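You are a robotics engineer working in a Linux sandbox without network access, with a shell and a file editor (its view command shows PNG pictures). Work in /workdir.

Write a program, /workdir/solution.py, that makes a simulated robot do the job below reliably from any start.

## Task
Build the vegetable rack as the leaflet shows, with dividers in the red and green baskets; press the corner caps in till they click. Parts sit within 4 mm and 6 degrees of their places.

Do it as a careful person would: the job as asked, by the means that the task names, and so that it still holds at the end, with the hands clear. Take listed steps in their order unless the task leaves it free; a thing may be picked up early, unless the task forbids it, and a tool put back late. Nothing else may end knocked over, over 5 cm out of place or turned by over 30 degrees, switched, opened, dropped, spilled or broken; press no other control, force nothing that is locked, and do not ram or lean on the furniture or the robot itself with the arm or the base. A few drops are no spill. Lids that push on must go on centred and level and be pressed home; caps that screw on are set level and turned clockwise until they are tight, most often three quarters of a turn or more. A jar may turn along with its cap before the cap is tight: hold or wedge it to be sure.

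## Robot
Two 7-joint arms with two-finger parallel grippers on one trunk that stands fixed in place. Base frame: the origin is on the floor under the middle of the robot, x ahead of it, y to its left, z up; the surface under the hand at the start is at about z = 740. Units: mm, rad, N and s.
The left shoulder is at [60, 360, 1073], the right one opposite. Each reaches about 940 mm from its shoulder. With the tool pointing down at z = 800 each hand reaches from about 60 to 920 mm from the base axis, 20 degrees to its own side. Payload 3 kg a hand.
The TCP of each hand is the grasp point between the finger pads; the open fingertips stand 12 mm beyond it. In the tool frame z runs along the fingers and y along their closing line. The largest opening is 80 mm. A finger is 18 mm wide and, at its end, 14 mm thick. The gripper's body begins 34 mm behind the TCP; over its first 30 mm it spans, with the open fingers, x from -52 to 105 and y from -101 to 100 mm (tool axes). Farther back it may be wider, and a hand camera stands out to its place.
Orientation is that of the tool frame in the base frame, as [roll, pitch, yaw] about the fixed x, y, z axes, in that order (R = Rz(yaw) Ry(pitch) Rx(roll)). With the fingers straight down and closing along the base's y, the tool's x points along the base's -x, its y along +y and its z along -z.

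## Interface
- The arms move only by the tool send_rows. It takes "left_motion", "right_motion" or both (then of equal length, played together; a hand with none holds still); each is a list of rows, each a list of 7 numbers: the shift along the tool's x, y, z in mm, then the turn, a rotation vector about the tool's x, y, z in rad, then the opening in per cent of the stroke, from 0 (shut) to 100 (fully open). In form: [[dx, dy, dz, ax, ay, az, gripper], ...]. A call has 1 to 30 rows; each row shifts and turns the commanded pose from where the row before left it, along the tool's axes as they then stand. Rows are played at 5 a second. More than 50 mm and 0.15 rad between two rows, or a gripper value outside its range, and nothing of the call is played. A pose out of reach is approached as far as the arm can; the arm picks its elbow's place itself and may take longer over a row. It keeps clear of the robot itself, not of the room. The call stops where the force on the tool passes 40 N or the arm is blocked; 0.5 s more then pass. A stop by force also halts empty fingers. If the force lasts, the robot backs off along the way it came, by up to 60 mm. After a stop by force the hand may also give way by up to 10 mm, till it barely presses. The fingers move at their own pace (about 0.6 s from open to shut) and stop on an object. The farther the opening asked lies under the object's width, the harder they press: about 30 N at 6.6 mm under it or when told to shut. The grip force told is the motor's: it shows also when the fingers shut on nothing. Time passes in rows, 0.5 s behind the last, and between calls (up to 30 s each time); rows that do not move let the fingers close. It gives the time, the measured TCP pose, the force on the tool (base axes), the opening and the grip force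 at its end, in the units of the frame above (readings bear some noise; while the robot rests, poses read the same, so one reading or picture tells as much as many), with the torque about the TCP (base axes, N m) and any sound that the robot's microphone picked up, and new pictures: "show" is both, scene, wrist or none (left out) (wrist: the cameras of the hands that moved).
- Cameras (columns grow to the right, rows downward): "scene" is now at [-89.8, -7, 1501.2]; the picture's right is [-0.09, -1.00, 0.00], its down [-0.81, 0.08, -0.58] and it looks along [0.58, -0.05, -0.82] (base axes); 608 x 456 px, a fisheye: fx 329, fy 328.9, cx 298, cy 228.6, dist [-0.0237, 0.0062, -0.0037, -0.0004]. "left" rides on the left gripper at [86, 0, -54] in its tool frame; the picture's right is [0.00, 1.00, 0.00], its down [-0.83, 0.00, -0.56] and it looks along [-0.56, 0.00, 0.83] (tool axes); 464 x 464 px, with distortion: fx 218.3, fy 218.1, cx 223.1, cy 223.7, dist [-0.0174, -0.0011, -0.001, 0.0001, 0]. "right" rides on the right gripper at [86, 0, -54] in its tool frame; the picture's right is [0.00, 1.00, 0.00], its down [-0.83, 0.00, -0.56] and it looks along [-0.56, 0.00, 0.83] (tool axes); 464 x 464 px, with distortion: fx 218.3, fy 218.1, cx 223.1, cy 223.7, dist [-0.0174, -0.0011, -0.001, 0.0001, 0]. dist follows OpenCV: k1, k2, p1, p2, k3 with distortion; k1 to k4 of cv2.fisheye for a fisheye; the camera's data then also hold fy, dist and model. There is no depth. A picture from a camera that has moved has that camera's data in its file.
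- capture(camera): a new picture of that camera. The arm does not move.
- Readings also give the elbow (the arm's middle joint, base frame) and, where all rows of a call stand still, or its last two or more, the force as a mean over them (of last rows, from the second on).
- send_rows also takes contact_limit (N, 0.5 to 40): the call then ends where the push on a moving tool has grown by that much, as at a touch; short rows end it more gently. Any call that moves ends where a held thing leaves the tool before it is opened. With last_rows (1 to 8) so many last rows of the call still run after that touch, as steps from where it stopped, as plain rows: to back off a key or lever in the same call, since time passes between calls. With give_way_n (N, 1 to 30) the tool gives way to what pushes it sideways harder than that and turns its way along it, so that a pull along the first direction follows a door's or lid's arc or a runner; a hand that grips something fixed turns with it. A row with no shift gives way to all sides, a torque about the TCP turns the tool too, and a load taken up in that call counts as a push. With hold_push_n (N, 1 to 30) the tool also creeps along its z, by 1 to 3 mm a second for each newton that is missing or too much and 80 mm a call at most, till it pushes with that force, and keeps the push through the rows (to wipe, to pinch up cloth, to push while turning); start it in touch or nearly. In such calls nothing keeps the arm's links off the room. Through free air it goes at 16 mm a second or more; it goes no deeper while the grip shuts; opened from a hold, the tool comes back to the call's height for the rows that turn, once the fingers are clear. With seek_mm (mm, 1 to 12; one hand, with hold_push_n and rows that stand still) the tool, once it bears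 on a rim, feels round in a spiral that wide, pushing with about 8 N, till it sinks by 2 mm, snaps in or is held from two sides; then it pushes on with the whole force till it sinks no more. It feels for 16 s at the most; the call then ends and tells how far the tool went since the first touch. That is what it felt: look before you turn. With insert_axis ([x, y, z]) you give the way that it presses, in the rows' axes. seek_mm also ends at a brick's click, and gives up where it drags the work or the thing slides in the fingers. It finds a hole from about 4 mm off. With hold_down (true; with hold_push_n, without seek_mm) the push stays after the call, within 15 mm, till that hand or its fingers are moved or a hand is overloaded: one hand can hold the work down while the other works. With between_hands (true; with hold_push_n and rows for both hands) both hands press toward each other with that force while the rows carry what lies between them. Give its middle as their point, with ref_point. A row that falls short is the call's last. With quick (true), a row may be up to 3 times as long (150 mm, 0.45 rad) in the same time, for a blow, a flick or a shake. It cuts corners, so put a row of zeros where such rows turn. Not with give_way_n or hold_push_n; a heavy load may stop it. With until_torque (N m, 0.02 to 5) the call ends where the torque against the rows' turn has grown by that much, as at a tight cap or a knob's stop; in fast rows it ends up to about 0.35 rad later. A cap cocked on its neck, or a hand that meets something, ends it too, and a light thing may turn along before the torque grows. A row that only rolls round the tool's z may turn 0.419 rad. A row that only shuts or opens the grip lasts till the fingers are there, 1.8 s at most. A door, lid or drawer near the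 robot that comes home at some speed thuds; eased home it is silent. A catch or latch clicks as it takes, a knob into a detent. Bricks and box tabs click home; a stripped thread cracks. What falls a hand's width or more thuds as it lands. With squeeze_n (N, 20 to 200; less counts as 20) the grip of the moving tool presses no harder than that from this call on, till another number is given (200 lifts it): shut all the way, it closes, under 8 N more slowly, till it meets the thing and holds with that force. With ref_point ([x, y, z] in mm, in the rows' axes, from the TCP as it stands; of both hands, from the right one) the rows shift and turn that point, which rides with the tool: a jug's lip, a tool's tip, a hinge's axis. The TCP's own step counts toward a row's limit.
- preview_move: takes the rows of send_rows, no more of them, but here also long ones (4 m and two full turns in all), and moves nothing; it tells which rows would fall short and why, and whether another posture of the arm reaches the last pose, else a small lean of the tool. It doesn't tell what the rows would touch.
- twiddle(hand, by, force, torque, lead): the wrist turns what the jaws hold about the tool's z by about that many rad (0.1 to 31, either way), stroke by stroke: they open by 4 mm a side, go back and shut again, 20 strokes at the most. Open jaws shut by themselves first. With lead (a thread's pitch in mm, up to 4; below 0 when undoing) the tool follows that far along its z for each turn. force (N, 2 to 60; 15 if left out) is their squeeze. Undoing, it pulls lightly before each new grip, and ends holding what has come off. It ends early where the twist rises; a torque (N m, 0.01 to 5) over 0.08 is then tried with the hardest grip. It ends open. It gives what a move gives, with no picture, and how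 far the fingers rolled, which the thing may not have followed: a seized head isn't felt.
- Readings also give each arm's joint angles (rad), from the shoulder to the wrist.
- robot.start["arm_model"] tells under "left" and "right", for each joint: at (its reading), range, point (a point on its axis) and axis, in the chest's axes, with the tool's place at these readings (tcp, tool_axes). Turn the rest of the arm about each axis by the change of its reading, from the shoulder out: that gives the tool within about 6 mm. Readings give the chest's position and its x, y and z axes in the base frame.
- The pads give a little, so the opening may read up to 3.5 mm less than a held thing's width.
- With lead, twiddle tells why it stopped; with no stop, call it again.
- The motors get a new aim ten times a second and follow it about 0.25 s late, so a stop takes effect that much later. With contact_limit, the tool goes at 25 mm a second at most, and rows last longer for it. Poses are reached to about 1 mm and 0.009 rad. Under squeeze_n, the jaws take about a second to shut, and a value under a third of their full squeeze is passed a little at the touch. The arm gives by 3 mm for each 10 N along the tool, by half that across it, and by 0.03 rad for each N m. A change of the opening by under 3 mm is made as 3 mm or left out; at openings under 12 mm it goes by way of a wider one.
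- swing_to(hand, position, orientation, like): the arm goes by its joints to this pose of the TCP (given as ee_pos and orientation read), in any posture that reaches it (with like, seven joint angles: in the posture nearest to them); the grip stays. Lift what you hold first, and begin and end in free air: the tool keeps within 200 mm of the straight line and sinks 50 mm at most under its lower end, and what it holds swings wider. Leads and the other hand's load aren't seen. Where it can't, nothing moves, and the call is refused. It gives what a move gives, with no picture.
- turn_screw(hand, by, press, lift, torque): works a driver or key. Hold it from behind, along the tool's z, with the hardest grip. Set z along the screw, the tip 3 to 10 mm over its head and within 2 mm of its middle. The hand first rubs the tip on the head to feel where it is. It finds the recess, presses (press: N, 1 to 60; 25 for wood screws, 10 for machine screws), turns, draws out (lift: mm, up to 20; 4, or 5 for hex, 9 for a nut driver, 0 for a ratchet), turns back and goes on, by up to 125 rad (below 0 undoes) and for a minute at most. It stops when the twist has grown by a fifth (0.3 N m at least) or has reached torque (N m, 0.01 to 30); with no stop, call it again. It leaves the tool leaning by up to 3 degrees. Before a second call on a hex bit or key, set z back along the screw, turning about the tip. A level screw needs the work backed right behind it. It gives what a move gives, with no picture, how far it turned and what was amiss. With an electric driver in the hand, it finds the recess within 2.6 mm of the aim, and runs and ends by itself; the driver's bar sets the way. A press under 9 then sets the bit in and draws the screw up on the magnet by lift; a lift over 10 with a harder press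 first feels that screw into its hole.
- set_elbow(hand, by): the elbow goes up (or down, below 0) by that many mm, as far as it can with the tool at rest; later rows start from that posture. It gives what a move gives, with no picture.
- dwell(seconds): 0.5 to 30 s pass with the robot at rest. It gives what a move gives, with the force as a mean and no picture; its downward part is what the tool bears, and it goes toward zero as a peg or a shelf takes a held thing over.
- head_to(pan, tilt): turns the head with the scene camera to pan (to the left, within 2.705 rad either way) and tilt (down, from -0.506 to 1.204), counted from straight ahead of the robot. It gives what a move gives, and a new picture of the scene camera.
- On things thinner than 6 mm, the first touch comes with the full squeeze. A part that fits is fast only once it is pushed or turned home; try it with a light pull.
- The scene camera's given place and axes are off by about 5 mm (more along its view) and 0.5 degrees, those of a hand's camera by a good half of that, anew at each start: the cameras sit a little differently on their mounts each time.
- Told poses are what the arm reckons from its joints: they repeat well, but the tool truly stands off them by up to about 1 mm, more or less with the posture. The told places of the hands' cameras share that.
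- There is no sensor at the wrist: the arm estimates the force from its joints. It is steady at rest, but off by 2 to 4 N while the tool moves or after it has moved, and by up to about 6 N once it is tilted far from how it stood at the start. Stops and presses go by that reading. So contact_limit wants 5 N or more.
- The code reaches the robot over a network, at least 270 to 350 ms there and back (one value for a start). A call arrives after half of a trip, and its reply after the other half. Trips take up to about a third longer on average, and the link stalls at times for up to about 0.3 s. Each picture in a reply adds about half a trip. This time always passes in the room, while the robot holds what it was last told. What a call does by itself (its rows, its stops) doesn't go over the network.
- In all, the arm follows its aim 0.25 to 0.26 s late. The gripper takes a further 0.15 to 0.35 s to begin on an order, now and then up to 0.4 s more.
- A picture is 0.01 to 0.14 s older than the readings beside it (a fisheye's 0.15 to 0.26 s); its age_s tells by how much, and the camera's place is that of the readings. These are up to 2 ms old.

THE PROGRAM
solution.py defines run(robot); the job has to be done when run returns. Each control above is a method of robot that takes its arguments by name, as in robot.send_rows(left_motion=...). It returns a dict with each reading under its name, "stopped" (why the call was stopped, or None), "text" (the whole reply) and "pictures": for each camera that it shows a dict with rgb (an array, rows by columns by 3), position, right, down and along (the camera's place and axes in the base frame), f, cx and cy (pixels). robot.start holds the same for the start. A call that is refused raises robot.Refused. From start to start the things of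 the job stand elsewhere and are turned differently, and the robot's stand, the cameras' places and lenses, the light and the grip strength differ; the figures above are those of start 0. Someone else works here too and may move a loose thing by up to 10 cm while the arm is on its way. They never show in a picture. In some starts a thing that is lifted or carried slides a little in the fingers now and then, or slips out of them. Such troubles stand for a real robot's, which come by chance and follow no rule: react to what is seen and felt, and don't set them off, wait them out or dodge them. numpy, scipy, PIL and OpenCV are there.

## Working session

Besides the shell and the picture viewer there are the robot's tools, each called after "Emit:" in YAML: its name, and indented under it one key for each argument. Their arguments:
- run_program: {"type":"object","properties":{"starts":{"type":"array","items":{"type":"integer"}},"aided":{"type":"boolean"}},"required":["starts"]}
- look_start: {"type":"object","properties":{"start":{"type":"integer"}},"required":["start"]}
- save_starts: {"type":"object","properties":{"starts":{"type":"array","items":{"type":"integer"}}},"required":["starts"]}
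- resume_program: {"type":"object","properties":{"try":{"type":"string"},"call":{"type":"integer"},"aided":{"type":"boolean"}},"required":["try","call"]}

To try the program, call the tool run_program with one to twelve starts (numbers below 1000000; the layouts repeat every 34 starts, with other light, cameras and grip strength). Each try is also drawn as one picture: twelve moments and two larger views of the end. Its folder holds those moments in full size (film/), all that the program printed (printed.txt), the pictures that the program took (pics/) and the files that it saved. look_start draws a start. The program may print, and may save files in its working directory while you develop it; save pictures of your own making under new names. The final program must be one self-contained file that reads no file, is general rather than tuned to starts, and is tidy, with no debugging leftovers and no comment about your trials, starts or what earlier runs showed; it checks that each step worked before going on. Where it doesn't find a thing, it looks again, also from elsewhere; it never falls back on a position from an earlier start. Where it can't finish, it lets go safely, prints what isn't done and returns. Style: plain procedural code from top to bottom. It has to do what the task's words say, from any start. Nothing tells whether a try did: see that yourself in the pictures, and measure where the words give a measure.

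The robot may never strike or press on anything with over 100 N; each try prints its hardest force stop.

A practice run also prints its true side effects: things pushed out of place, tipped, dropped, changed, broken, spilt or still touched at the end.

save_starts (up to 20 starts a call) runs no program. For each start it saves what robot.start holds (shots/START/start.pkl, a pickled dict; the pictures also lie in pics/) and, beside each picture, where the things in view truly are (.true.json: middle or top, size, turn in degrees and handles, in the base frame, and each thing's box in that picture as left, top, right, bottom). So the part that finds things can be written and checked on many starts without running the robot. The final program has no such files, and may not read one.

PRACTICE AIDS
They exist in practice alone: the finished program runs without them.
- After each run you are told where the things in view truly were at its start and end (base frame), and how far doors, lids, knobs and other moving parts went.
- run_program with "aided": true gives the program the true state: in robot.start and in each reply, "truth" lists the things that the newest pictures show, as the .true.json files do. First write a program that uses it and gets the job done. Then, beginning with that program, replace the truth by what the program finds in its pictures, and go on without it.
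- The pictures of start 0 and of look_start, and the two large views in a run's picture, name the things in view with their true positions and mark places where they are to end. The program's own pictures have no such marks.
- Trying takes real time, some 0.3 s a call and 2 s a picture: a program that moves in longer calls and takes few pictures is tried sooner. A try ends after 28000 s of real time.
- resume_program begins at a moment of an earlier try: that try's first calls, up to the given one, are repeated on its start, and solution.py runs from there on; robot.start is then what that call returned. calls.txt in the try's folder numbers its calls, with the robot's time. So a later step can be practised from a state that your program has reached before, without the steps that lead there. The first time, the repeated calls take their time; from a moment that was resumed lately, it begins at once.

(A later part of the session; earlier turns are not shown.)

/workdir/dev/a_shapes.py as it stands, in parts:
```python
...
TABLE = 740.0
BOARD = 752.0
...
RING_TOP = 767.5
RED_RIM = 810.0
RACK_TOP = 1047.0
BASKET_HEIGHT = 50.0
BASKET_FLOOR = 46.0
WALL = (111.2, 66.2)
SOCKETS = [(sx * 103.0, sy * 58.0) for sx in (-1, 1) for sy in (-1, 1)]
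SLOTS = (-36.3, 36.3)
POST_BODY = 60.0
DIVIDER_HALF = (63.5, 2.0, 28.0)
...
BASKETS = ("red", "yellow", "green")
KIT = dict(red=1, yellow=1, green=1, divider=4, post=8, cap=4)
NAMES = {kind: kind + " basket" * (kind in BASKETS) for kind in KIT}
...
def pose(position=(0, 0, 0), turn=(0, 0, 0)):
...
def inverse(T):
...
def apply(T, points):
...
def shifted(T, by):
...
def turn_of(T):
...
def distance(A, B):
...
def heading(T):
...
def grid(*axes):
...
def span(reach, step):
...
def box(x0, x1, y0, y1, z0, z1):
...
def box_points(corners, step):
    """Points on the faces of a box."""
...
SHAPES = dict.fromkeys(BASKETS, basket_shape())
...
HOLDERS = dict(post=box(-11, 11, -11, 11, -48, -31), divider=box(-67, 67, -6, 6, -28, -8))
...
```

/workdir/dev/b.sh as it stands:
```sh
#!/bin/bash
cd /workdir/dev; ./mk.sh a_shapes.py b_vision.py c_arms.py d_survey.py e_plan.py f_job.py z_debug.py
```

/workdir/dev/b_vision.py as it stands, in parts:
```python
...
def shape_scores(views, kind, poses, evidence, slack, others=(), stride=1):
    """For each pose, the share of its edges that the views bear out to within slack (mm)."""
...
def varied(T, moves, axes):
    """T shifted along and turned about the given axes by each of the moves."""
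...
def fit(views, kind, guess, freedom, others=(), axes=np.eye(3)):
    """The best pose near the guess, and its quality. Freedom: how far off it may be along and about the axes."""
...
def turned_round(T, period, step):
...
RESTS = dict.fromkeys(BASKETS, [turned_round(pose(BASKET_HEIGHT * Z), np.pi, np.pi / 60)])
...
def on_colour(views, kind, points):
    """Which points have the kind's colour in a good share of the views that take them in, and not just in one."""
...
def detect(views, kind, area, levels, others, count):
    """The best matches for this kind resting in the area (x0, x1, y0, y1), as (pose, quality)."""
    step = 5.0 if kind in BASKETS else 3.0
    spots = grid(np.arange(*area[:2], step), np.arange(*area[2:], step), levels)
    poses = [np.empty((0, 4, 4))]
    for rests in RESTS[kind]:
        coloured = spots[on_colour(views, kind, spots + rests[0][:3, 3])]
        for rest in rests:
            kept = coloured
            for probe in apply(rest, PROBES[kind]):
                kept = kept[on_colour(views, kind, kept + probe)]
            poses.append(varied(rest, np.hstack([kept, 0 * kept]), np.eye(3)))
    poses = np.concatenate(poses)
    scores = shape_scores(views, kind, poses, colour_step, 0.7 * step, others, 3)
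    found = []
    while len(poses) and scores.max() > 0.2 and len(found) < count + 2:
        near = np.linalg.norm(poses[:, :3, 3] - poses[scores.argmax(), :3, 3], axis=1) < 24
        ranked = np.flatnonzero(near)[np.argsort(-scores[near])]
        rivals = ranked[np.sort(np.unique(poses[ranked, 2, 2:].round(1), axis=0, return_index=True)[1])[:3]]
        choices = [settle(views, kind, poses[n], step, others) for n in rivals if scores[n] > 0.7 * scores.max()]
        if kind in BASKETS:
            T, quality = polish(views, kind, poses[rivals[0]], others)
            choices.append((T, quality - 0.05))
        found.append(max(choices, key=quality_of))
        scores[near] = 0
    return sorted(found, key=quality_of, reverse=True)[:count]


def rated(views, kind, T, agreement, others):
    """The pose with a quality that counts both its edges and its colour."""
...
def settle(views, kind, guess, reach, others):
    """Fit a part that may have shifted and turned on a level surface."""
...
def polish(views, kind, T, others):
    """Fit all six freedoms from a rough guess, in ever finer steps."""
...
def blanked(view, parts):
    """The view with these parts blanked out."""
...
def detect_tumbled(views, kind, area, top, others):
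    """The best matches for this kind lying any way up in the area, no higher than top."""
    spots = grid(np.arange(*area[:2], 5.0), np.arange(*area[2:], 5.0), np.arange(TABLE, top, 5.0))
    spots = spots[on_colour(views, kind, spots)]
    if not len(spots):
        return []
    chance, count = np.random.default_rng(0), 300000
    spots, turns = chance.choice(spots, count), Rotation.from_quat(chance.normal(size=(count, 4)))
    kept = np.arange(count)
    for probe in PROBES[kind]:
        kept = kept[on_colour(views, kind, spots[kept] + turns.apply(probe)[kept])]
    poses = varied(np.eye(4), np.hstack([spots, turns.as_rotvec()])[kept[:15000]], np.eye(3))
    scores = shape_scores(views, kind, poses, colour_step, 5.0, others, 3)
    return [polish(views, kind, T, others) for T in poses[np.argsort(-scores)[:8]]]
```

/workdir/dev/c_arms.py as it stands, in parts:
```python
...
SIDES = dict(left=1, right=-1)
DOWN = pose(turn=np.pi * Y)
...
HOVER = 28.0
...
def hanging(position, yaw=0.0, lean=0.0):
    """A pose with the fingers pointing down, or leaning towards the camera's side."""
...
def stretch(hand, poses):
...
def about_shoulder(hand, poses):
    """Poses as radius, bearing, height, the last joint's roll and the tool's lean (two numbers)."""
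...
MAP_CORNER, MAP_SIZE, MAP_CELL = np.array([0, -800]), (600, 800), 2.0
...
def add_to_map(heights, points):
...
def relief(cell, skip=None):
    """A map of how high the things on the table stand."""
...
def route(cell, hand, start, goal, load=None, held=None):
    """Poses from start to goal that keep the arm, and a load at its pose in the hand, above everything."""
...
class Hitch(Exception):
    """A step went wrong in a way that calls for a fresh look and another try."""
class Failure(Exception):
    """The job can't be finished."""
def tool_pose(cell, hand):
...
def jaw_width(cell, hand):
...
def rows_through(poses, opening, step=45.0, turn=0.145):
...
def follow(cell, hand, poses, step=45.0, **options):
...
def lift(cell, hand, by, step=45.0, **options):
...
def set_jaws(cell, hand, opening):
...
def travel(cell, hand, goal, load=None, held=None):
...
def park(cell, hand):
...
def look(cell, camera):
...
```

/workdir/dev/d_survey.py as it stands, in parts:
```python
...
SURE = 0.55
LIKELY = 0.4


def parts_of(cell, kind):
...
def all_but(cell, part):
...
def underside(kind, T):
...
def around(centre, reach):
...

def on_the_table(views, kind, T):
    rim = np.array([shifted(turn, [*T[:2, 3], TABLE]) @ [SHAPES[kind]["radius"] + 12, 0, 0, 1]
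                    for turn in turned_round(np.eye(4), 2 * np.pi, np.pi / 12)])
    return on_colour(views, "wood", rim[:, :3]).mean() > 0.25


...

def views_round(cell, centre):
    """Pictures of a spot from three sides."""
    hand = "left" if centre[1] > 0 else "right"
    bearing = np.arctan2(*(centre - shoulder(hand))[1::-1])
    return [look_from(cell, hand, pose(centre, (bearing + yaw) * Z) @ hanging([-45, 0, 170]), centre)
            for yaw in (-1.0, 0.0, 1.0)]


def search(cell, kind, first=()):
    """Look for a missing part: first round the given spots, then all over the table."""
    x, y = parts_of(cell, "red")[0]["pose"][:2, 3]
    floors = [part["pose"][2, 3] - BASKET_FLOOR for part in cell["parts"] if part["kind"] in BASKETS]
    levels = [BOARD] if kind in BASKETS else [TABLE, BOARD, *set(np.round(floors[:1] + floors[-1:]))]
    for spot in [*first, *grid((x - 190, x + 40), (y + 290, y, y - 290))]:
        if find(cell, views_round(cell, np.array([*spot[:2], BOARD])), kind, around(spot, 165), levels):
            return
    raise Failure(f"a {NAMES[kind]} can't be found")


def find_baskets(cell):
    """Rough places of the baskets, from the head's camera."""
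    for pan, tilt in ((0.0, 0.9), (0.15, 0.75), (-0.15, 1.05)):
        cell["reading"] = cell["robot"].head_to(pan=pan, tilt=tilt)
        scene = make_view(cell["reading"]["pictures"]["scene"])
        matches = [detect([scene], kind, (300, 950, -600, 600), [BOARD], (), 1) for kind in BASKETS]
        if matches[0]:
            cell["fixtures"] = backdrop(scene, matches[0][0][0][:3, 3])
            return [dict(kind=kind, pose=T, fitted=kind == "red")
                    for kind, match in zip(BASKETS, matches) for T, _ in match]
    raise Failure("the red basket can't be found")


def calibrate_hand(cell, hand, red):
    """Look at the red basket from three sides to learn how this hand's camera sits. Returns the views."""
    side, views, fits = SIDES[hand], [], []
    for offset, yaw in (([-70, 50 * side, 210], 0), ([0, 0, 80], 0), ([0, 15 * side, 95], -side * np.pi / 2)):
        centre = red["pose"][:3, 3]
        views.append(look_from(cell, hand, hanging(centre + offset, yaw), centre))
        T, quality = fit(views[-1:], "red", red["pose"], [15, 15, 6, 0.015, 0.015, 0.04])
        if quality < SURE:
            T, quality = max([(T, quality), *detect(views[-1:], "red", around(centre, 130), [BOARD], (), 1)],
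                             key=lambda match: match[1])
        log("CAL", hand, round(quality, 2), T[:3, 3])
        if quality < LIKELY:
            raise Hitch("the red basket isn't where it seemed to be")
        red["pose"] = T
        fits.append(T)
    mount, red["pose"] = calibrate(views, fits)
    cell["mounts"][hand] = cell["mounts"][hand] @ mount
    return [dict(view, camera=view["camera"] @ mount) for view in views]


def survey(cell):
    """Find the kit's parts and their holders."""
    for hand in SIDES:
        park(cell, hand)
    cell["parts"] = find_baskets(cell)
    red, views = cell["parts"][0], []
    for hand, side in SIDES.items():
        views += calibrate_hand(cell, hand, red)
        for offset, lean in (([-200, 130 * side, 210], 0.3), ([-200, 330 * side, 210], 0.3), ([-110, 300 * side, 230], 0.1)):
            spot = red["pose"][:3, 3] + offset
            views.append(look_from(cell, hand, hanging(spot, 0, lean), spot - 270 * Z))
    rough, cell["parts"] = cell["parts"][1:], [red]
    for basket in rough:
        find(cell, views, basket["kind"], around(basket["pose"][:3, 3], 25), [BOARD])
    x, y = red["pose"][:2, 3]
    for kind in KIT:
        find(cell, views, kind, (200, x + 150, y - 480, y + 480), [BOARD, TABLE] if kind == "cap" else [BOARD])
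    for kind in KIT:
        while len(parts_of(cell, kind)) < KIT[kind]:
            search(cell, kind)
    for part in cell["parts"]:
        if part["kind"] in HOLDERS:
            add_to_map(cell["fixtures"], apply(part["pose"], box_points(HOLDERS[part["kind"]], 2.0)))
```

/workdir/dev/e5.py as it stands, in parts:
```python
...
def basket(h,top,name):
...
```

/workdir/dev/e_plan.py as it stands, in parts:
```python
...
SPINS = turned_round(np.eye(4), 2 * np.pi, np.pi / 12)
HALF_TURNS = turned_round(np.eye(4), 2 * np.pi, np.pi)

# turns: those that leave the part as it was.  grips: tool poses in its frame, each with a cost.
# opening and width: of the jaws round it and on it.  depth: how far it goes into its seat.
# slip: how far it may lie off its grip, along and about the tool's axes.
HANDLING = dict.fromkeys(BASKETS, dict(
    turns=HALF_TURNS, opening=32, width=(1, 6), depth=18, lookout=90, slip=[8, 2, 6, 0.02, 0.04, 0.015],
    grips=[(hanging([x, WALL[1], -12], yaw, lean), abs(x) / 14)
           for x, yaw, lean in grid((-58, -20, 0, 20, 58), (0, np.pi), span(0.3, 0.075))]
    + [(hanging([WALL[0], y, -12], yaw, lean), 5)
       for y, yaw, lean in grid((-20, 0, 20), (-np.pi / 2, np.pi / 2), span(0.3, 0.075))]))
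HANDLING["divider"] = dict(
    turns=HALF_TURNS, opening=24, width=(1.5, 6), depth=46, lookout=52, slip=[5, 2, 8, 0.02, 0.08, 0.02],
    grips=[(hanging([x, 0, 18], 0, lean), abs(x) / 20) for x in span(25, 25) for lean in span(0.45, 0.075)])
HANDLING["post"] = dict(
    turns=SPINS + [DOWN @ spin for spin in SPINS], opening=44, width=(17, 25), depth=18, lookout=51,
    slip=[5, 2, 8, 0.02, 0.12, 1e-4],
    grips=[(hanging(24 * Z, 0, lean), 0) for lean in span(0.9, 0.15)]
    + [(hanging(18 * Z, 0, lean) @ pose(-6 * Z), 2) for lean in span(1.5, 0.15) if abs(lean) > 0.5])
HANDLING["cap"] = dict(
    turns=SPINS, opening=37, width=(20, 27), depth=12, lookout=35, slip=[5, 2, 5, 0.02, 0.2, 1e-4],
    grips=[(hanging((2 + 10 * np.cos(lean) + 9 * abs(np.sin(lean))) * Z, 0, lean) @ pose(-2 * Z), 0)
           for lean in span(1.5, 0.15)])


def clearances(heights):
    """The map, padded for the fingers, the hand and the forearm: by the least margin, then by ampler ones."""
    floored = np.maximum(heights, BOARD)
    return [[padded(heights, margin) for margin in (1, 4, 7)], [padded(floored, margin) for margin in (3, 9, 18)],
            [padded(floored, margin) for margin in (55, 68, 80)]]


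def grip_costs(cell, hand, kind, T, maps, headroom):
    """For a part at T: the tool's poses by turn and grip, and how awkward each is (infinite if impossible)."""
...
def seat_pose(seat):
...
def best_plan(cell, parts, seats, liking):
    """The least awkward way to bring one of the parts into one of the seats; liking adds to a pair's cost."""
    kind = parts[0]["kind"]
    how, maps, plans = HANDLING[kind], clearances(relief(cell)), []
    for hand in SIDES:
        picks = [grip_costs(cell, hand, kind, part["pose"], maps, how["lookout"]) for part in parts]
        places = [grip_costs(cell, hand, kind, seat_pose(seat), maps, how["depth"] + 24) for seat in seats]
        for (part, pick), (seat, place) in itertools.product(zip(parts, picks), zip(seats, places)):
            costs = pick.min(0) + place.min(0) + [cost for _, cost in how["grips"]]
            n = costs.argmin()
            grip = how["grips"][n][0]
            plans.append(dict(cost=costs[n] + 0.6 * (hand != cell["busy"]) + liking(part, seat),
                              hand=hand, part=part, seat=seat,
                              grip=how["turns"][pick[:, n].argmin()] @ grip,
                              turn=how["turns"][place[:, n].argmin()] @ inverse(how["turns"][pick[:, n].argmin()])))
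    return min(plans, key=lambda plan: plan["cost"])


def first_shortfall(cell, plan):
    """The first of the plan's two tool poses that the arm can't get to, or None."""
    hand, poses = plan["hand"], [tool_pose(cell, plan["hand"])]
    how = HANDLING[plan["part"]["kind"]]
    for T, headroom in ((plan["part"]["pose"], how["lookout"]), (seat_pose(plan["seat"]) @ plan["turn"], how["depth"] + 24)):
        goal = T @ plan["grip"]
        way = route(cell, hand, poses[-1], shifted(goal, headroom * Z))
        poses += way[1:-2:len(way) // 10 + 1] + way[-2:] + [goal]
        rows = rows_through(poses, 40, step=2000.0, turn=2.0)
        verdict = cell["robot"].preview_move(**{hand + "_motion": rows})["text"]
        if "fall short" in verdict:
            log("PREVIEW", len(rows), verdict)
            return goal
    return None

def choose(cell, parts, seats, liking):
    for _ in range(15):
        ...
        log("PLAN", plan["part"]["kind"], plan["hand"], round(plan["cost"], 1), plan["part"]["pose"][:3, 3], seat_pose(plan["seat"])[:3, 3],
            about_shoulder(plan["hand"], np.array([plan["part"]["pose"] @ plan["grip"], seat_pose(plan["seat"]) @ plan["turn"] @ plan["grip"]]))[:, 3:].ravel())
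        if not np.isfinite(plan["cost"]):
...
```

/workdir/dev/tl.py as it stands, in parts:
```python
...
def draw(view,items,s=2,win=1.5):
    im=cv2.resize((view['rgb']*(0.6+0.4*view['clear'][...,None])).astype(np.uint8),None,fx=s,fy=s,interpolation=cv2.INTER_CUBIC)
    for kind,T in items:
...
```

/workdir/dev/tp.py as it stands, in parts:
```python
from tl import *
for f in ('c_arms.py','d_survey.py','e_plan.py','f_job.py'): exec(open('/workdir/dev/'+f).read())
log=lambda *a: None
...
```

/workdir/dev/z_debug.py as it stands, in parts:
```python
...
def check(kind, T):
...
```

View /workdir/v/a.png

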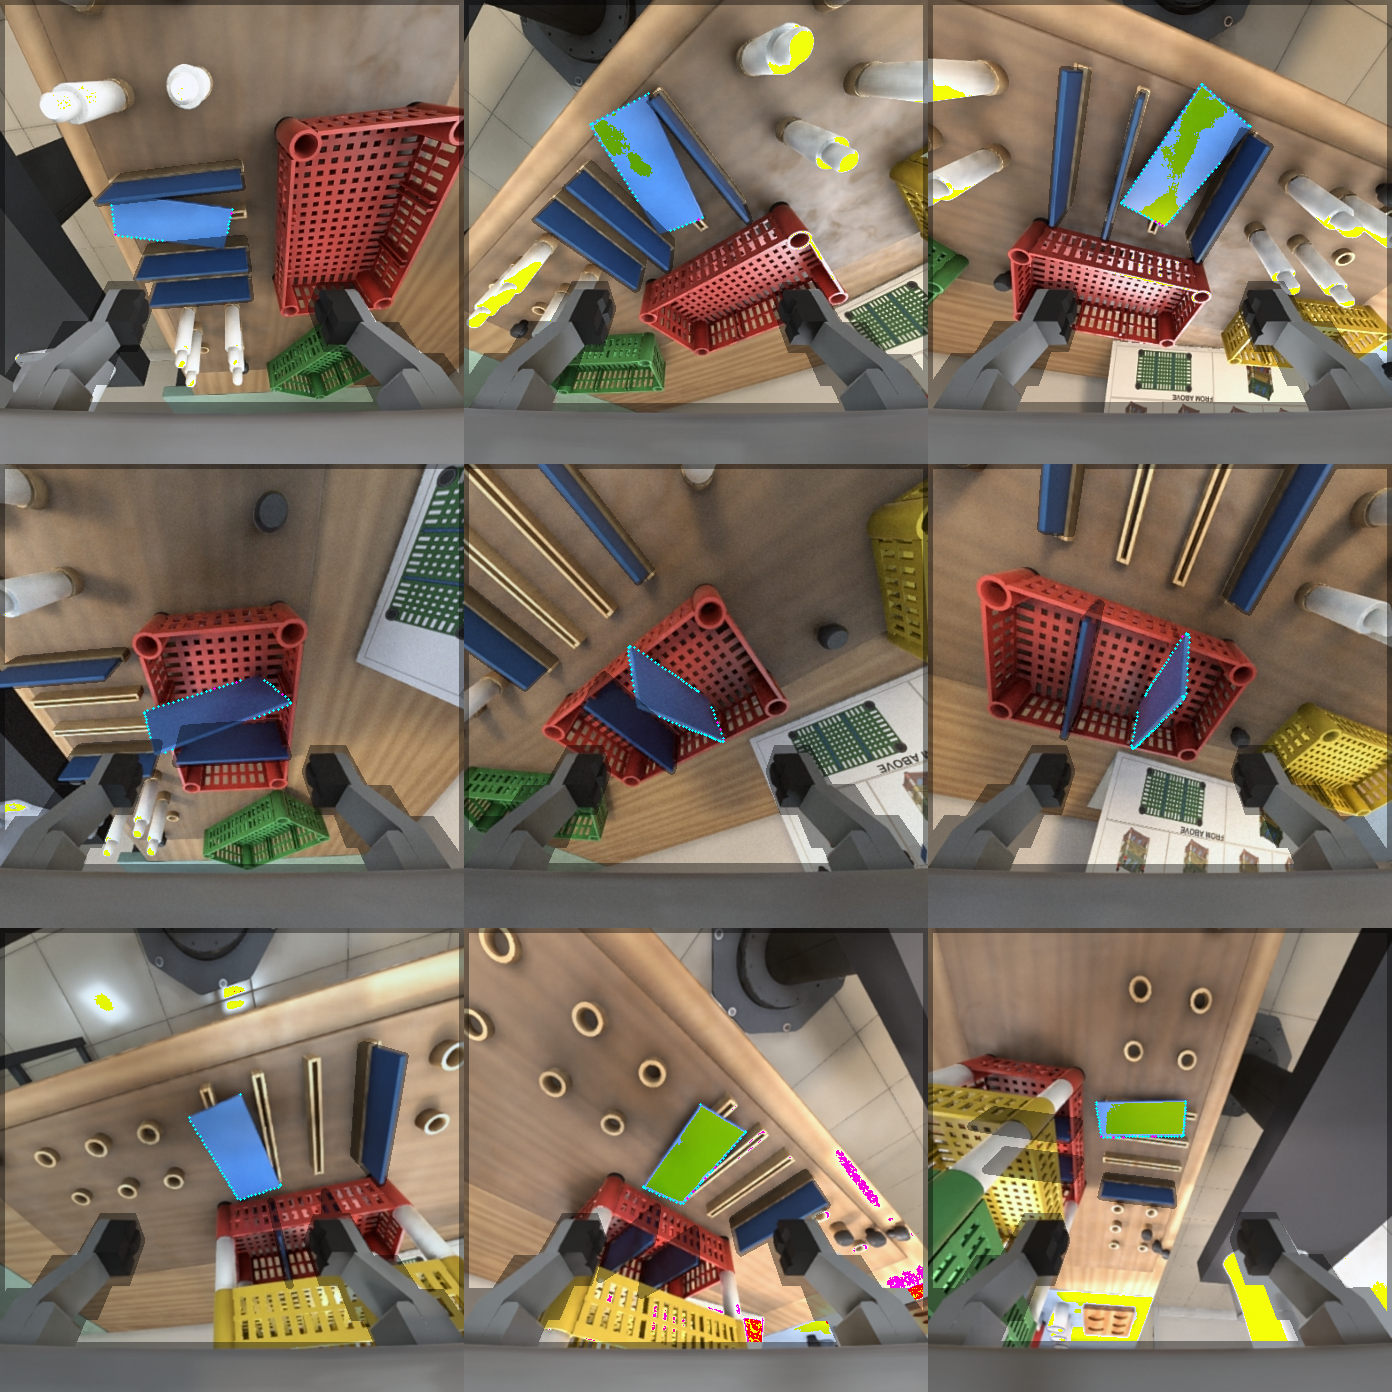

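```bash
cd /workdir/dev && sed -i "s/(view\['rgb'\]\*(0.6+0.4\*view\['clear'\]\[...,None\]))/(view['rgb'].clip(0,255)*(0.6+0.4*view['clear'][...,None]))/" tl.py && python3 - <<'E'
def sub(f,a,b,n=1):
    s=open(f).read(); assert s.count(a)>=1,(f,a); open(f,'w').write(s.replace(a,b) if n==0 else s.replace(a,b,n))
def between(f,a,b,new):
    s=open(f).read(); i=s.index(a); j=s.index(b,i) if b else len(s); open(f,'w').write(s[:i]+new+s[j:])
f='b_vision.py'
sub(f,'''    poses = varied(np.eye(4), np.hstack([spots, turns.as_rotvec()])[kept[:15000]], np.eye(3))
    scores = shape_scores(views, kind, poses, colour_step, 5.0, others, 3)
    return [polish(views, kind, T, others) for T in poses[np.argsort(-scores)[:8]]]
''','''    poses = varied(np.eye(4), np.hstack([spots, turns.as_rotvec()])[kept], np.eye(3))
    corners = np.vstack([grid(*solid.T) for solid in SHAPES[kind]["boxes"][:3]])
    poses = poses[poses[:, 2, 3] + (poses[:, 2, :3] @ corners.T).min(1) > TABLE - 5][:15000]
    scores = shape_scores(views, kind, poses, colour_step, 5.0, others, 3)
    matches = [polish(views, kind, T, others) for T in poses[np.argsort(-scores)[:10]]]
    return [(T, quality - 0.05) for T, quality in matches]
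''')
f='d_survey.py'
sub(f,'LIKELY = 0.4\n','LIKELY = 0.4\nCLEAR_MATCH = dict(dict.fromkeys(BASKETS, 0.6), divider=0.7, post=0.63, cap=0.68)\n')
between(f,'def on_the_table','def views_round','''def supported(views, kind, T):
    """Whether a part could lie at T: over the table, and not sunk into it."""
    rim = np.array([shifted(turn, [*T[:2, 3], TABLE]) @ [SHAPES[kind]["radius"] + 12, 0, 0, 1]
                    for turn in turned_round(np.eye(4), 2 * np.pi, np.pi / 12)])
    low = underside(kind, T)
    return low > BOARD + 4 or low > TABLE - 4 and on_colour(views, "wood", rim[:, :3]).mean() > 0.25


def is_new(cell, kind, T):
    return all(distance(T, part["pose"]) > 15 for part in parts_of(cell, kind))


def missing(cell, kind):
    return KIT[kind] - len(parts_of(cell, kind))


def find(cell, views, kind, area, levels):
    """Add the parts of this kind that the views clearly show upright. Returns spots worth a closer look."""
    leads = []
    for T, quality in detect(views, kind, area, levels, cell["parts"], missing(cell, kind) + 1):
        log("FIND", kind, round(quality, 2), T[:3, 3], T[2, 2].round(2), supported(views, kind, T))
        if missing(cell, kind) and quality > LIKELY and is_new(cell, kind, T) and supported(views, kind, T):
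            if quality > CLEAR_MATCH[kind] and T[2, 2] > 0.98:
                cell["parts"].append(dict(kind=kind, pose=T, fitted=False, checked=False))
            else:
                leads.append(T[:3, 3])
    return leads


''')
between(f,'def search(','def find_baskets','''def search(cell, kind, leads):
    """Find a missing part, looking first round the leads and then all over the table. Returns it."""
    x, y = parts_of(cell, "red")[0]["pose"][:2, 3]
    rack = [part["pose"][2, 3] for part in cell["parts"] if part["fitted"] and part["kind"] in BASKETS]
    floors = sorted({min(rack) - BASKET_FLOOR, max(rack) - BASKET_FLOOR})
    levels = [BOARD] if kind in BASKETS else [TABLE, BOARD, *floors]
    matches = [(None, SURE)]
    for spot in [*leads, *grid((x - 190, x + 40), (y + 290, y, y - 290), [BOARD])]:
        views = views_round(cell, np.array([*spot[:2], BOARD if spot[2] < max(rack) - 10 else max(rack) - 40]))
        rest = [blanked(view, parts_of(cell, kind)) for view in views]
        seen = detect(rest, kind, around(spot, 165), levels, cell["parts"], 2)
        seen += detect_tumbled(rest, kind, around(spot, 165), max(rack) + 130, cell["parts"])
        matches += [(T, quality) for T, quality in seen if is_new(cell, kind, T) and supported(views, kind, T)]
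        T, quality = max(matches, key=quality_of)
        log("NOTE search", kind, spot, [(round(q, 2), M[:3, 3], M[2, 2].round(2)) for M, q in sorted(seen, key=quality_of)[::-1][:3]], check(kind, T) if T is not None else "")
        if quality > CLEAR_MATCH[kind]:
            break
    if T is None:
        raise Failure(f"a {NAMES[kind]} can't be found")
    cell["parts"].append(dict(kind=kind, pose=T, fitted=False, checked=True))
    return cell["parts"][-1]


def shift_rack(cell, basket, T):
    """Note that this basket of the rack, and so all of the rack, stands at T."""
    turn = (heading(T) - heading(basket["pose"]) + np.pi / 2) % np.pi - np.pi / 2
    change = pose([*T[:2, 3], 0], turn * Z) @ pose(-basket["pose"][:3, 3] * [1, 1, 0])
    for part in cell["parts"]:
        if part["fitted"]:
            part["pose"] = change @ part["pose"]


def find_rack(cell):
    """Look again where the rack stands, by its top basket."""
    top = max((part for part in cell["parts"] if part["fitted"] and part["kind"] in BASKETS),
              key=lambda part: part["pose"][2, 3])
    centre, kind = top["pose"][:3, 3], top["kind"]
    views, others = views_round(cell, centre - 30 * Z), all_but(cell, top)
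    matches = [settle(views, kind, top["pose"], 6, others)]
    if matches[0][1] < CLEAR_MATCH[kind] + 0.1:
        matches += detect(views, kind, around(centre, 130), [centre[2] - RESTS[kind][0][0][2, 3]], others, 1)
    T, quality = max(matches, key=quality_of)
    log("NOTE rack", round(quality, 2), T[:3, 3] - centre, check(kind, T))
    if quality < LIKELY:
        raise Failure("the rack doesn't stand as it should")
    shift_rack(cell, top, T)


''')
sub(f,'''return [dict(kind=kind, pose=T, fitted=kind == "red")
''','''return [dict(kind=kind, pose=T, fitted=kind == "red", checked=False)
''')
sub(f,'key=lambda match: match[1])','key=quality_of)')
between(f,'    rough, cell["parts"] = ','    for part in cell["parts"]:\n        if part["kind"] in HOLDERS','''    x, y = red["pose"][:2, 3]
    areas = dict.fromkeys(list(KIT)[1:], (200, x + 150, y - 480, y + 480))
    areas.update({basket["kind"]: around(basket["pose"][:3, 3], 30) for basket in cell["parts"][1:]})
    cell["parts"] = [red]
    leads = {kind: find(cell, views, kind, area, [BOARD, TABLE] if kind == "cap" else [BOARD])
             for kind, area in areas.items()}
    for kind, spots in leads.items():
        while missing(cell, kind):
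            search(cell, kind, [spot for spot in spots if is_new(cell, kind, pose(spot))])
''')

f='e_plan.py'
between(f,'# turns: those','def clearances','''# turns: those that leave the part as it was.  grips: tool poses in its frame, each with a cost.
# opening and width: of the jaws round it and on it.  depth: how far it goes into its seat.
# lookout: the height for a last look before gripping.  slip: how far it may come to lie
# off its grip, along and about the tool's axes.
HANDLING = dict.fromkeys(BASKETS, dict(
    turns=HALF_TURNS, opening=32, width=(1, 6), depth=18, lookout=100, slip=[8, 2, 20, 0.02, 0.06, 0.015],
    grips=[(hanging([x, WALL[1], z], yaw, lean), abs(x) / 14 + (z + 24) / 5)
           for x, z, yaw, lean in grid((-58, -20, 0, 20, 58), (-24, -14), (0, np.pi), span(0.3, 0.075))]
    + [(hanging([WALL[0], y, -18], yaw, lean), 6)
       for y, yaw, lean in grid((-20, 0, 20), (-np.pi / 2, np.pi / 2), span(0.3, 0.075))]))
HANDLING["divider"] = dict(
    turns=HALF_TURNS + [DOWN @ turn for turn in HALF_TURNS], opening=24, width=(1.5, 6), depth=46, lookout=64,
    slip=[5, 2, 24, 0.02, 0.15, 0.02],
    grips=[(hanging([x, 0, z], 0, lean), abs(x) / 12 + (z - 7) / 1.5)
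           for x, z, lean in grid(span(25, 25), (7, 10, 14, 20), span(0.45, 0.075))])
HANDLING["post"] = dict(
    turns=SPINS + [DOWN @ spin for spin in SPINS], opening=44, width=(12, 25), depth=18, lookout=55,
    slip=[5, 2, 22, 0.02, 0.2, 1e-4],
    grips=[(hanging(z * Z, 0, lean), (z - 19) / 1.5) for z in (19, 24) for lean in span(0.9, 0.15)]
    + [(hanging(18 * Z, 0, lean) @ pose(-6 * Z), 5) for lean in span(1.5, 0.15) if abs(lean) > 0.5])
HANDLING["cap"] = dict(
    turns=SPINS, opening=37, width=(19, 27), depth=12, lookout=35, slip=[5, 2, 10, 0.02, 0.25, 1e-4],
    grips=[(hanging((2 + 10 * np.cos(lean) + 9 * abs(np.sin(lean))) * Z, 0, lean) @ pose(-2 * Z), 0)
           for lean in span(1.5, 0.15)])


''')
sub(f,'how["depth"] + 24) for seat','how["depth"] + HOVER) for seat')
between(f,'def first_shortfall','def choose','''def tool_poses(plan):
    """Where the tool takes hold of the part, and where it lets go."""
    return plan["part"]["pose"] @ plan["grip"], seat_pose(plan["seat"]) @ plan["turn"] @ plan["grip"]


def first_shortfall(cell, plan):
    """The first of the plan's two tool poses that the arm can't get to, or None."""
    hand, poses = plan["hand"], [tool_pose(cell, plan["hand"])]
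    how = HANDLING[plan["part"]["kind"]]
    for goal, headroom, load in zip(tool_poses(plan), (how["lookout"], how["depth"] + HOVER), (None, plan["part"])):
        way = route(cell, hand, poses[-1], shifted(goal, headroom * Z), load, inverse(plan["grip"]))
        poses += way[1:-2:len(way) // 11 + 1] + way[-2:] + [goal]
        rows = rows_through(poses, 40, step=2000.0, turn=2.0)
        verdict = cell["robot"].preview_move(**{hand + "_motion": rows})["text"]
        if "fall short" in verdict:
            log("PREVIEW", len(rows), verdict)
            return goal
    return None


''')
sub(f,'about_shoulder(plan["hand"], np.array([plan["part"]["pose"] @ plan["grip"], seat_pose(plan["seat"]) @ plan["turn"] @ plan["grip"]]))[:, 3:].ravel())','about_shoulder(plan["hand"], np.array(tool_poses(plan)))[:, 3:].ravel(), plan["grip"][:3, 3])')
sub(f,'''    return min(plans, key=lambda plan: plan["cost"])''','''    return min(plans, key=lambda plan: plan["cost"])''')
E
cat > f_job.py <<'E'


# ---------------------------------------------------------------- moving one part

NUDGES = ((0, 0), (0, 0), (0, 1.2), (0, -1.2), (1.5, 0), (-1.5, 0), (0, 2.4), (0, -2.4))


def look_for(cell, part, spot):
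    """Forget where the part was and find it anew."""
    cell["parts"] = all_but(cell, part)
    cell["stray"] = search(cell, part["kind"], [spot])


def holds(cell, hand, kind):
    least, most = HANDLING[kind]["width"]
    return cell["opening"][hand] == 0 and least < jaw_width(cell, hand) < most


def pick_up(cell, hand, part, grip):
    """Look closely at the part, and take hold of it where it is now."""
    kind, how = part["kind"], HANDLING[part["kind"]]
    cell["opening"][hand] = how["opening"]
    travel(cell, hand, shifted(part["pose"] @ grip, how["lookout"] * Z))
    T, quality = settle([look(cell, hand)], kind, part["pose"], 6, all_but(cell, part))
    log("PRE", kind, round(quality, 2), T[:3, 3] - part["pose"][:3, 3], check(kind, T))
    if quality < (LIKELY - 0.1 if part["checked"] else SURE):
        look_for(cell, part, part["pose"][:3, 3])
        raise Hitch(f"the {NAMES[kind]} wasn't seen where it had been")
    if quality > SURE:
        part["pose"] = T
    goal = part["pose"] @ grip
    follow(cell, hand, [shifted(goal, (how["lookout"] - 15 if kind == "divider" else 36) * Z)])
    touched = follow(cell, hand, [goal], 5.0, contact_limit=9)
    if not touched or distance(tool_pose(cell, hand), goal) < 4:
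        set_jaws(cell, hand, 0)
    if not holds(cell, hand, kind):
        log("NOTE missed", touched, distance(tool_pose(cell, hand), goal), jaw_width(cell, hand))
        cell["failed"][hand].append(goal)
        let_go(cell, hand, kind)
        look_for(cell, part, T[:3, 3])
        raise Hitch(f"the {NAMES[kind]} wasn't gripped")


def take_aim(cell, hand, part, held, base):
    """With the part above its seat: measure where the rack stands and how the part lies in the hand."""
    kind, view = part["kind"], look(cell, hand)
    if not holds(cell, hand, kind):
        raise Hitch(f"the {NAMES[kind]} slipped out")
    T, quality = fit([view], kind, view["tool"] @ held, HANDLING[kind]["slip"], (), view["tool"][:3, :3])
    change = inverse(view["tool"]) @ T @ inverse(held)
    log("HELD", kind, round(quality, 2), (inverse(view["tool"]) @ T - held)[:3, 3], turn_of(change), check(kind, T))
    part["pose"] = T if quality > LIKELY else view["tool"] @ held
    if base["kind"] in BASKETS and kind not in BASKETS:
        T, quality = fit([view], base["kind"], base["pose"], [6, 6, 2, 0.008, 0.008, 0.03], all_but(cell, base))
        log("RACK", base["kind"], round(quality, 2), T[:3, 3] - base["pose"][:3, 3], round(heading(T) - heading(base["pose"]), 3), check(base["kind"], T))
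        if quality < SURE - 0.05:
            raise Hitch("the rack wasn't seen where it had been")
        shift_rack(cell, base, T)
    return inverse(view["tool"]) @ part["pose"]


def insert(cell, hand, part, seat, turn):
    """Carry the held part to its seat and push it home."""
    kind, depth = part["kind"], HANDLING[part["kind"]]["depth"]

    def tool_at(height, nudge=(0, 0)):
        return seat_pose(seat) @ pose([*nudge, height]) @ turn @ inverse(cell["held"])

    def height_left():
        return (tool_pose(cell, hand) @ cell["held"] - seat_pose(seat))[2, 3]

    travel(cell, hand, tool_at(depth + HOVER), part, cell["held"])
    for nudge in NUDGES:
        aim = tool_at(0)
        cell["held"] = take_aim(cell, hand, part, cell["held"], seat["base"])
        if distance(aim, tool_at(0)) > 5:
            follow(cell, hand, [tool_at(depth + 14)])
            cell["held"] = take_aim(cell, hand, part, cell["held"], seat["base"])
        follow(cell, hand, [tool_at(depth + 12, nudge)], 15.0)
        touched = follow(cell, hand, [tool_at(-9, nudge)], 4.0, contact_limit=8)
        log("DOWN", kind, nudge, touched, height_left().round(1))
        if height_left() < depth - 7 and (touched or height_left() > -7):
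            if height_left() > 2.5 or kind == "cap" and seat["base"]["kind"] in BASKETS:
                lift(cell, hand, -max(height_left(), 0) - 9, 3.0, contact_limit=18)
                log("PUSH", height_left().round(1), cell["clicks"])
            part["pose"] = tool_pose(cell, hand) @ cell["held"]
            return
        lift(cell, hand, depth + 14 - height_left())
    raise Hitch(f"the {NAMES[kind]} won't go in")


def let_go(cell, hand, kind):
    set_jaws(cell, hand, HANDLING[kind]["opening"])
    lift(cell, hand, HANDLING[kind]["lookout"] - 10 if kind == "divider" else 45)


def spot_seat(T):
    return dict(base=dict(kind=None, pose=T), local=np.eye(4))


def put_back(cell, hand, part, origin):
    """Set a held part down where it came from, or else on what is under it. Returns where to look for it."""
    try:
        if holds(cell, hand, part["kind"]):
            insert(cell, hand, part, spot_seat(origin), np.eye(4))
    except Hitch:
        if holds(cell, hand, part["kind"]):
            lift(cell, hand, TABLE - tool_pose(cell, hand)[2, 3], 5.0, contact_limit=8)
    spot = (tool_pose(cell, hand) @ cell["held"])[:3, 3]
    if holds(cell, hand, part["kind"]):
        let_go(cell, hand, part["kind"])
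    return spot


def press_cap(cell, hand, cap):
    """Press a cap with the shut fingers' tips until it clicks."""
    clicks, above = cell["clicks"], tool_pose(cell, hand)
    set_jaws(cell, hand, 0)
    follow(cell, hand, [shifted(above, cap["pose"][:3, 3] + 24 * Z - apply(above, 10 * Z))])
    for force in (20, 32):
        if cell["clicks"] == clicks:
            lift(cell, hand, -24, 3.0, contact_limit=force)
            lift(cell, hand, 12)
    follow(cell, hand, [above])
    log("NOTE pressed", cell["clicks"] - clicks)


def sits_at(cell, views, part, home):
    kind, others = part["kind"], all_but(cell, part)
    T, agreement = fit(views, kind, home, [3, 3, 8, 0.03, 0.03, 0.02], others)
    off, (_, quality) = inverse(home) @ T, rated(views, kind, T, agreement, others)
    log("HOME", kind, round(quality, 2), off[:3, 3], turn_of(off), round(agreement, 2), check(kind, T))
    return quality > LIKELY and abs(off[2, 3]) < 3.5 and np.hypot(*off[:2, 3]) < 6 and off[2, 2] > np.cos(0.08)


def transfer(cell, parts, seats, liking=lambda part, seat: 0):
    """Bring one of the parts into one of the seats, and see that it sits there. Returns the plan that did it."""
    plan = choose(cell, parts, seats, liking)
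    hand, part, seat = plan["hand"], plan["part"], plan["seat"]
    kind, in_rack, clicks = part["kind"], seat["base"]["kind"] in BASKETS, cell["clicks"]
    cell["busy"] = hand
    pick_up(cell, hand, part, plan["grip"])
    plan["origin"], cell["held"] = part["pose"], inverse(plan["grip"])
    try:
        insert(cell, hand, part, seat, plan["turn"])
    except Hitch as hitch:
        log("HITCH", hitch)
        if holds(cell, hand, kind):
            cell["failed"][hand].append(tool_poses(plan)[1])
        look_for(cell, part, put_back(cell, hand, part, plan["origin"]))
        find_rack(cell)
        raise
    let_go(cell, hand, kind)
    home = part["pose"] = seat_pose(seat) @ plan["turn"]
    if in_rack and kind == "cap" and cell["clicks"] == clicks:
        press_cap(cell, hand, part)
    if in_rack and not sits_at(cell, [look(cell, hand)], part, home) \
            and not sits_at(cell, views_round(cell, home[:3, 3] - 20 * Z), part, home):
        look_for(cell, part, home[:3, 3])
        find_rack(cell)
        raise Hitch(f"the {NAMES[kind]} doesn't sit in its place")
    part["fitted"] = in_rack
    return plan


def persist(action, *arguments):
    """Do the action, beginning again after each hitch."""
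    for _ in range(6):
        try:
            return action(*arguments)
        except Hitch as hitch:
            print(f"Trying again, as {hitch}.")
    raise Failure("a step keeps going wrong")


# ---------------------------------------------------------------- the leaflet's steps

STEPS = (("divider", "red"), ("post", "red"), ("yellow", "red"), ("post", "yellow"),
         ("green", "yellow"), ("divider", "green"), ("cap", "green"))


def seats_on(basket, kind):
    if kind in BASKETS:
        places = [pose((POST_BODY + BASKET_HEIGHT) * Z)]
    elif kind == "divider":
        places = [pose([x, 0, DIVIDER_HALF[2] - BASKET_FLOOR], np.pi / 2 * Z) for x in SLOTS]
    else:
        places = [pose([x, y, POST_BODY / 2 if kind == "post" else 0]) for x, y in SOCKETS]
    return [dict(base=basket, local=place) for place in places]


def loose(cell, kind):
    return [part for part in parts_of(cell, kind) if not part["fitted"]]


def pick_cost(cell, part, maps):
    return min(grip_costs(cell, hand, part["kind"], part["pose"], maps, 35).min() for hand in SIDES)


def boxed_in(cell):
    """The caps that the finished rack would make hard to get at."""
    heights = cell["fixtures"].copy()
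    tower = box_points(box(-116, 116, -71, 71, 0, RACK_TOP - RED_RIM), 3.0)
    add_to_map(heights, apply(parts_of(cell, "red")[0]["pose"], tower))
    built, bare = clearances(heights), clearances(cell["fixtures"])
    return [cap for cap in loose(cell, "cap") if pick_cost(cell, cap, built) > pick_cost(cell, cap, bare) + 2]


def move_cap(cell, ring):
    caps = boxed_in(cell)
    if caps:
        transfer(cell, caps, [spot_seat(pose([*ring[:2, 3], RING_TOP]))])


def fit_one(cell, kind, seats):
    """Fill one of the seats. A cap that the rack would box in is freed, and moved to a ring that a post has left."""
    caps = boxed_in(cell) if kind == "post" and seats[0]["base"]["kind"] == "red" else []
    maps = clearances(relief(cell))
    free = [cap for cap in caps if pick_cost(cell, cap, maps) < 8]

    def liking(part, seat):
        to_part, to_seat = (min([distance(T, cap["pose"]) for cap in caps], default=0)
                            for T in (part["pose"], seat_pose(seat)))
        clearing = -distance(part["pose"], seat["base"]["pose"]) if free else to_part
        return (clearing - to_seat) / 15 - 100 * (part is cell["stray"])

    plan = transfer(cell, loose(cell, kind), seats, liking)
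    seats[:] = [seat for seat in seats if seat is not plan["seat"]]
    if free and not plan["part"]["checked"]:
        persist(move_cap, cell, plan["origin"])


def run(robot):
    cell = dict(robot=robot, reading=robot.start, parts=[], clicks=0, busy=None, stray=None, held=None,
                fixtures=np.full(MAP_SIZE, 1020, np.float32), opening=dict.fromkeys(SIDES, 80),
                mounts=dict.fromkeys(SIDES, np.eye(4)), failed={hand: [] for hand in SIDES})
    steps = list(STEPS)
    try:
        persist(survey, cell)
        _pickle.dump({k: v for k, v in cell.items() if k in ("mounts", "parts")} | dict(fixtures=cell["fixtures"].astype(np.int16)), open("survey.pkl", "wb"))
        while steps:
            kind, carrier = steps[0]
            seats = seats_on(parts_of(cell, carrier)[0], kind)
            while seats:
                persist(fit_one, cell, kind, seats)
            steps.pop(0)
        print(f"The rack is built; {cell['clicks']} clicks were heard.")
    except (Failure, robot.Refused) as trouble:
        left_over = ", ".join(f"{NAMES[kind]}{'s' * (kind not in BASKETS)} on the {NAMES[carrier]}"
                              for kind, carrier in steps)
        print(f"Stopped, as {trouble}. Not done: {left_over}.")
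    for hand in SIDES:
        try:
            park(cell, hand)
        except (Hitch, robot.Refused) as trouble:
            print(f"The {hand} arm isn't parked, as {trouble}.")
E
./b.sh; cat > t17.py <<'E'
from tp import *
import sys
def transfer(cell,parts,seats,liking=lambda a,b:0):
    p=best_plan(cell,parts,seats,liking); h=p['hand']; cell['busy']=h; k=p['part']['kind']; how=HANDLING[k]
    A,B=tool_poses(p); a=about_shoulder(h,np.array([A,B]))
    st=stretch(h,np.array(route(cell,h,A,shifted(B,(how['depth']+HOVER)*Z),p['part'],inverse(p['grip'])))).max()
    print(f" {k[0]}{h[0]}{p['cost']:.0f}"+(f"z{abs(p['grip'][2,3]):.0f}" if k!='cap' else '')+(f"/{np.hypot(*a[0,4:]):.2f}/{np.hypot(*a[1,4:]):.2f}" if np.hypot(*a[0,4:])>.2 else '')+(f"!{st:.0f}" if st>700 else ''),end='')
    p['origin']=p['part']['pose'];p['part']['pose']=seat_pose(p['seat'])@p['turn'];p['part']['fitted']=p['seat']['base']['kind'] is not None
    return p
import tp; tp.transfer=transfer
for run in sys.argv[1:]:
    cell=load(run); cell['stray']=None; print(run[-8:],end='')
    for p in cell['parts']: p['checked']=False
    for kind,carrier in STEPS:
        seats=seats_on(parts_of(cell,carrier)[0],kind); print(' |',end='')
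        while seats: fit_one(cell,kind,seats)
    print()
E
time python3 t17.py ../runs/012_start{36,37,46,48,54,59,65}
```

```text
built
_start36 | dr4z7 dr4z7 | pr-35z19 cr11 pr3z19 pr3z19 pr4z19 | yl2z24 | pl3z19 pl4z19 pl4z19 pl4z19 | gr2z24 | dr3z7 dr4z7 | cr2 cr3 cl3 cl3
_start37 | dl6z7!701 dr8z7 | pr3z19 pl4z19 pl7z19/0.45/0.45 pr8z19/0.60/0.60 | yl2z24 | pl3z19 pr4z19 pr8z19/0.60/0.60 pl8z19/0.45/0.45 | gr10z24!710 | dl8z7!711 dr11z10/0.30/0.30 | cr3 cl3 cl10/0.45/0.45!707 clinf!1045
_start46 | dr3z7 dr4z7 | pr-10z19 pr-32z19 cr13 pr3z19 pl4z19 | yl1z24 | pl3z19 pl4z19 pr4z19 pr3z19 | gr1z24 | dr3z7 dr4z7 | cr2 cr2 cr3 cl3
_start48 | dl4z7 dl4z7 | pl-35z19 cl9 pl3z19 pl4z19 pl4z19 | yl1z24 | pr4z19 pr4z19 pr4z19 pr4z19 | gr1z24 | dr3z7 dl4z7 | cl3 cr3 cr4 cr4
_start54 | dl4z7 dl4z7 | pl-35z19 cl9 pl3z19 pl4z19 pl4z19 | yl1z24 | pr4z19 pr4z19 pr4z19 pr4z19 | gr1z24 | dr3z7 dl4z7 | cl3 cl4/0.30/0.30 cl4 cr9/0.48/0.60
_start59 | dr4z7 dr4z7 | pr3z19 pr3z19 pr4z19 pr4z19 | yl2z24 | pl3z19 pl4z19 pl4z19 pl4z19 | gr2z24 | dr3z7 dr4z7 | cr2 cr2 cl3 cr10/0.48/0.60
_start65 | dl3z7 dl4z7 | pl-37z19 cl10 pl3z19 pl4z19 pr4z19 | yl2z24 | pl4z19 pl4z19 pl5z19/0.30/0.30 pr5z19 | gr2z24 | dl3z7 dl4z7 | cl3 cl4 cl4 cr5
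real	3m13.997s
user	3m5.858s
sys	0m8.002s
```

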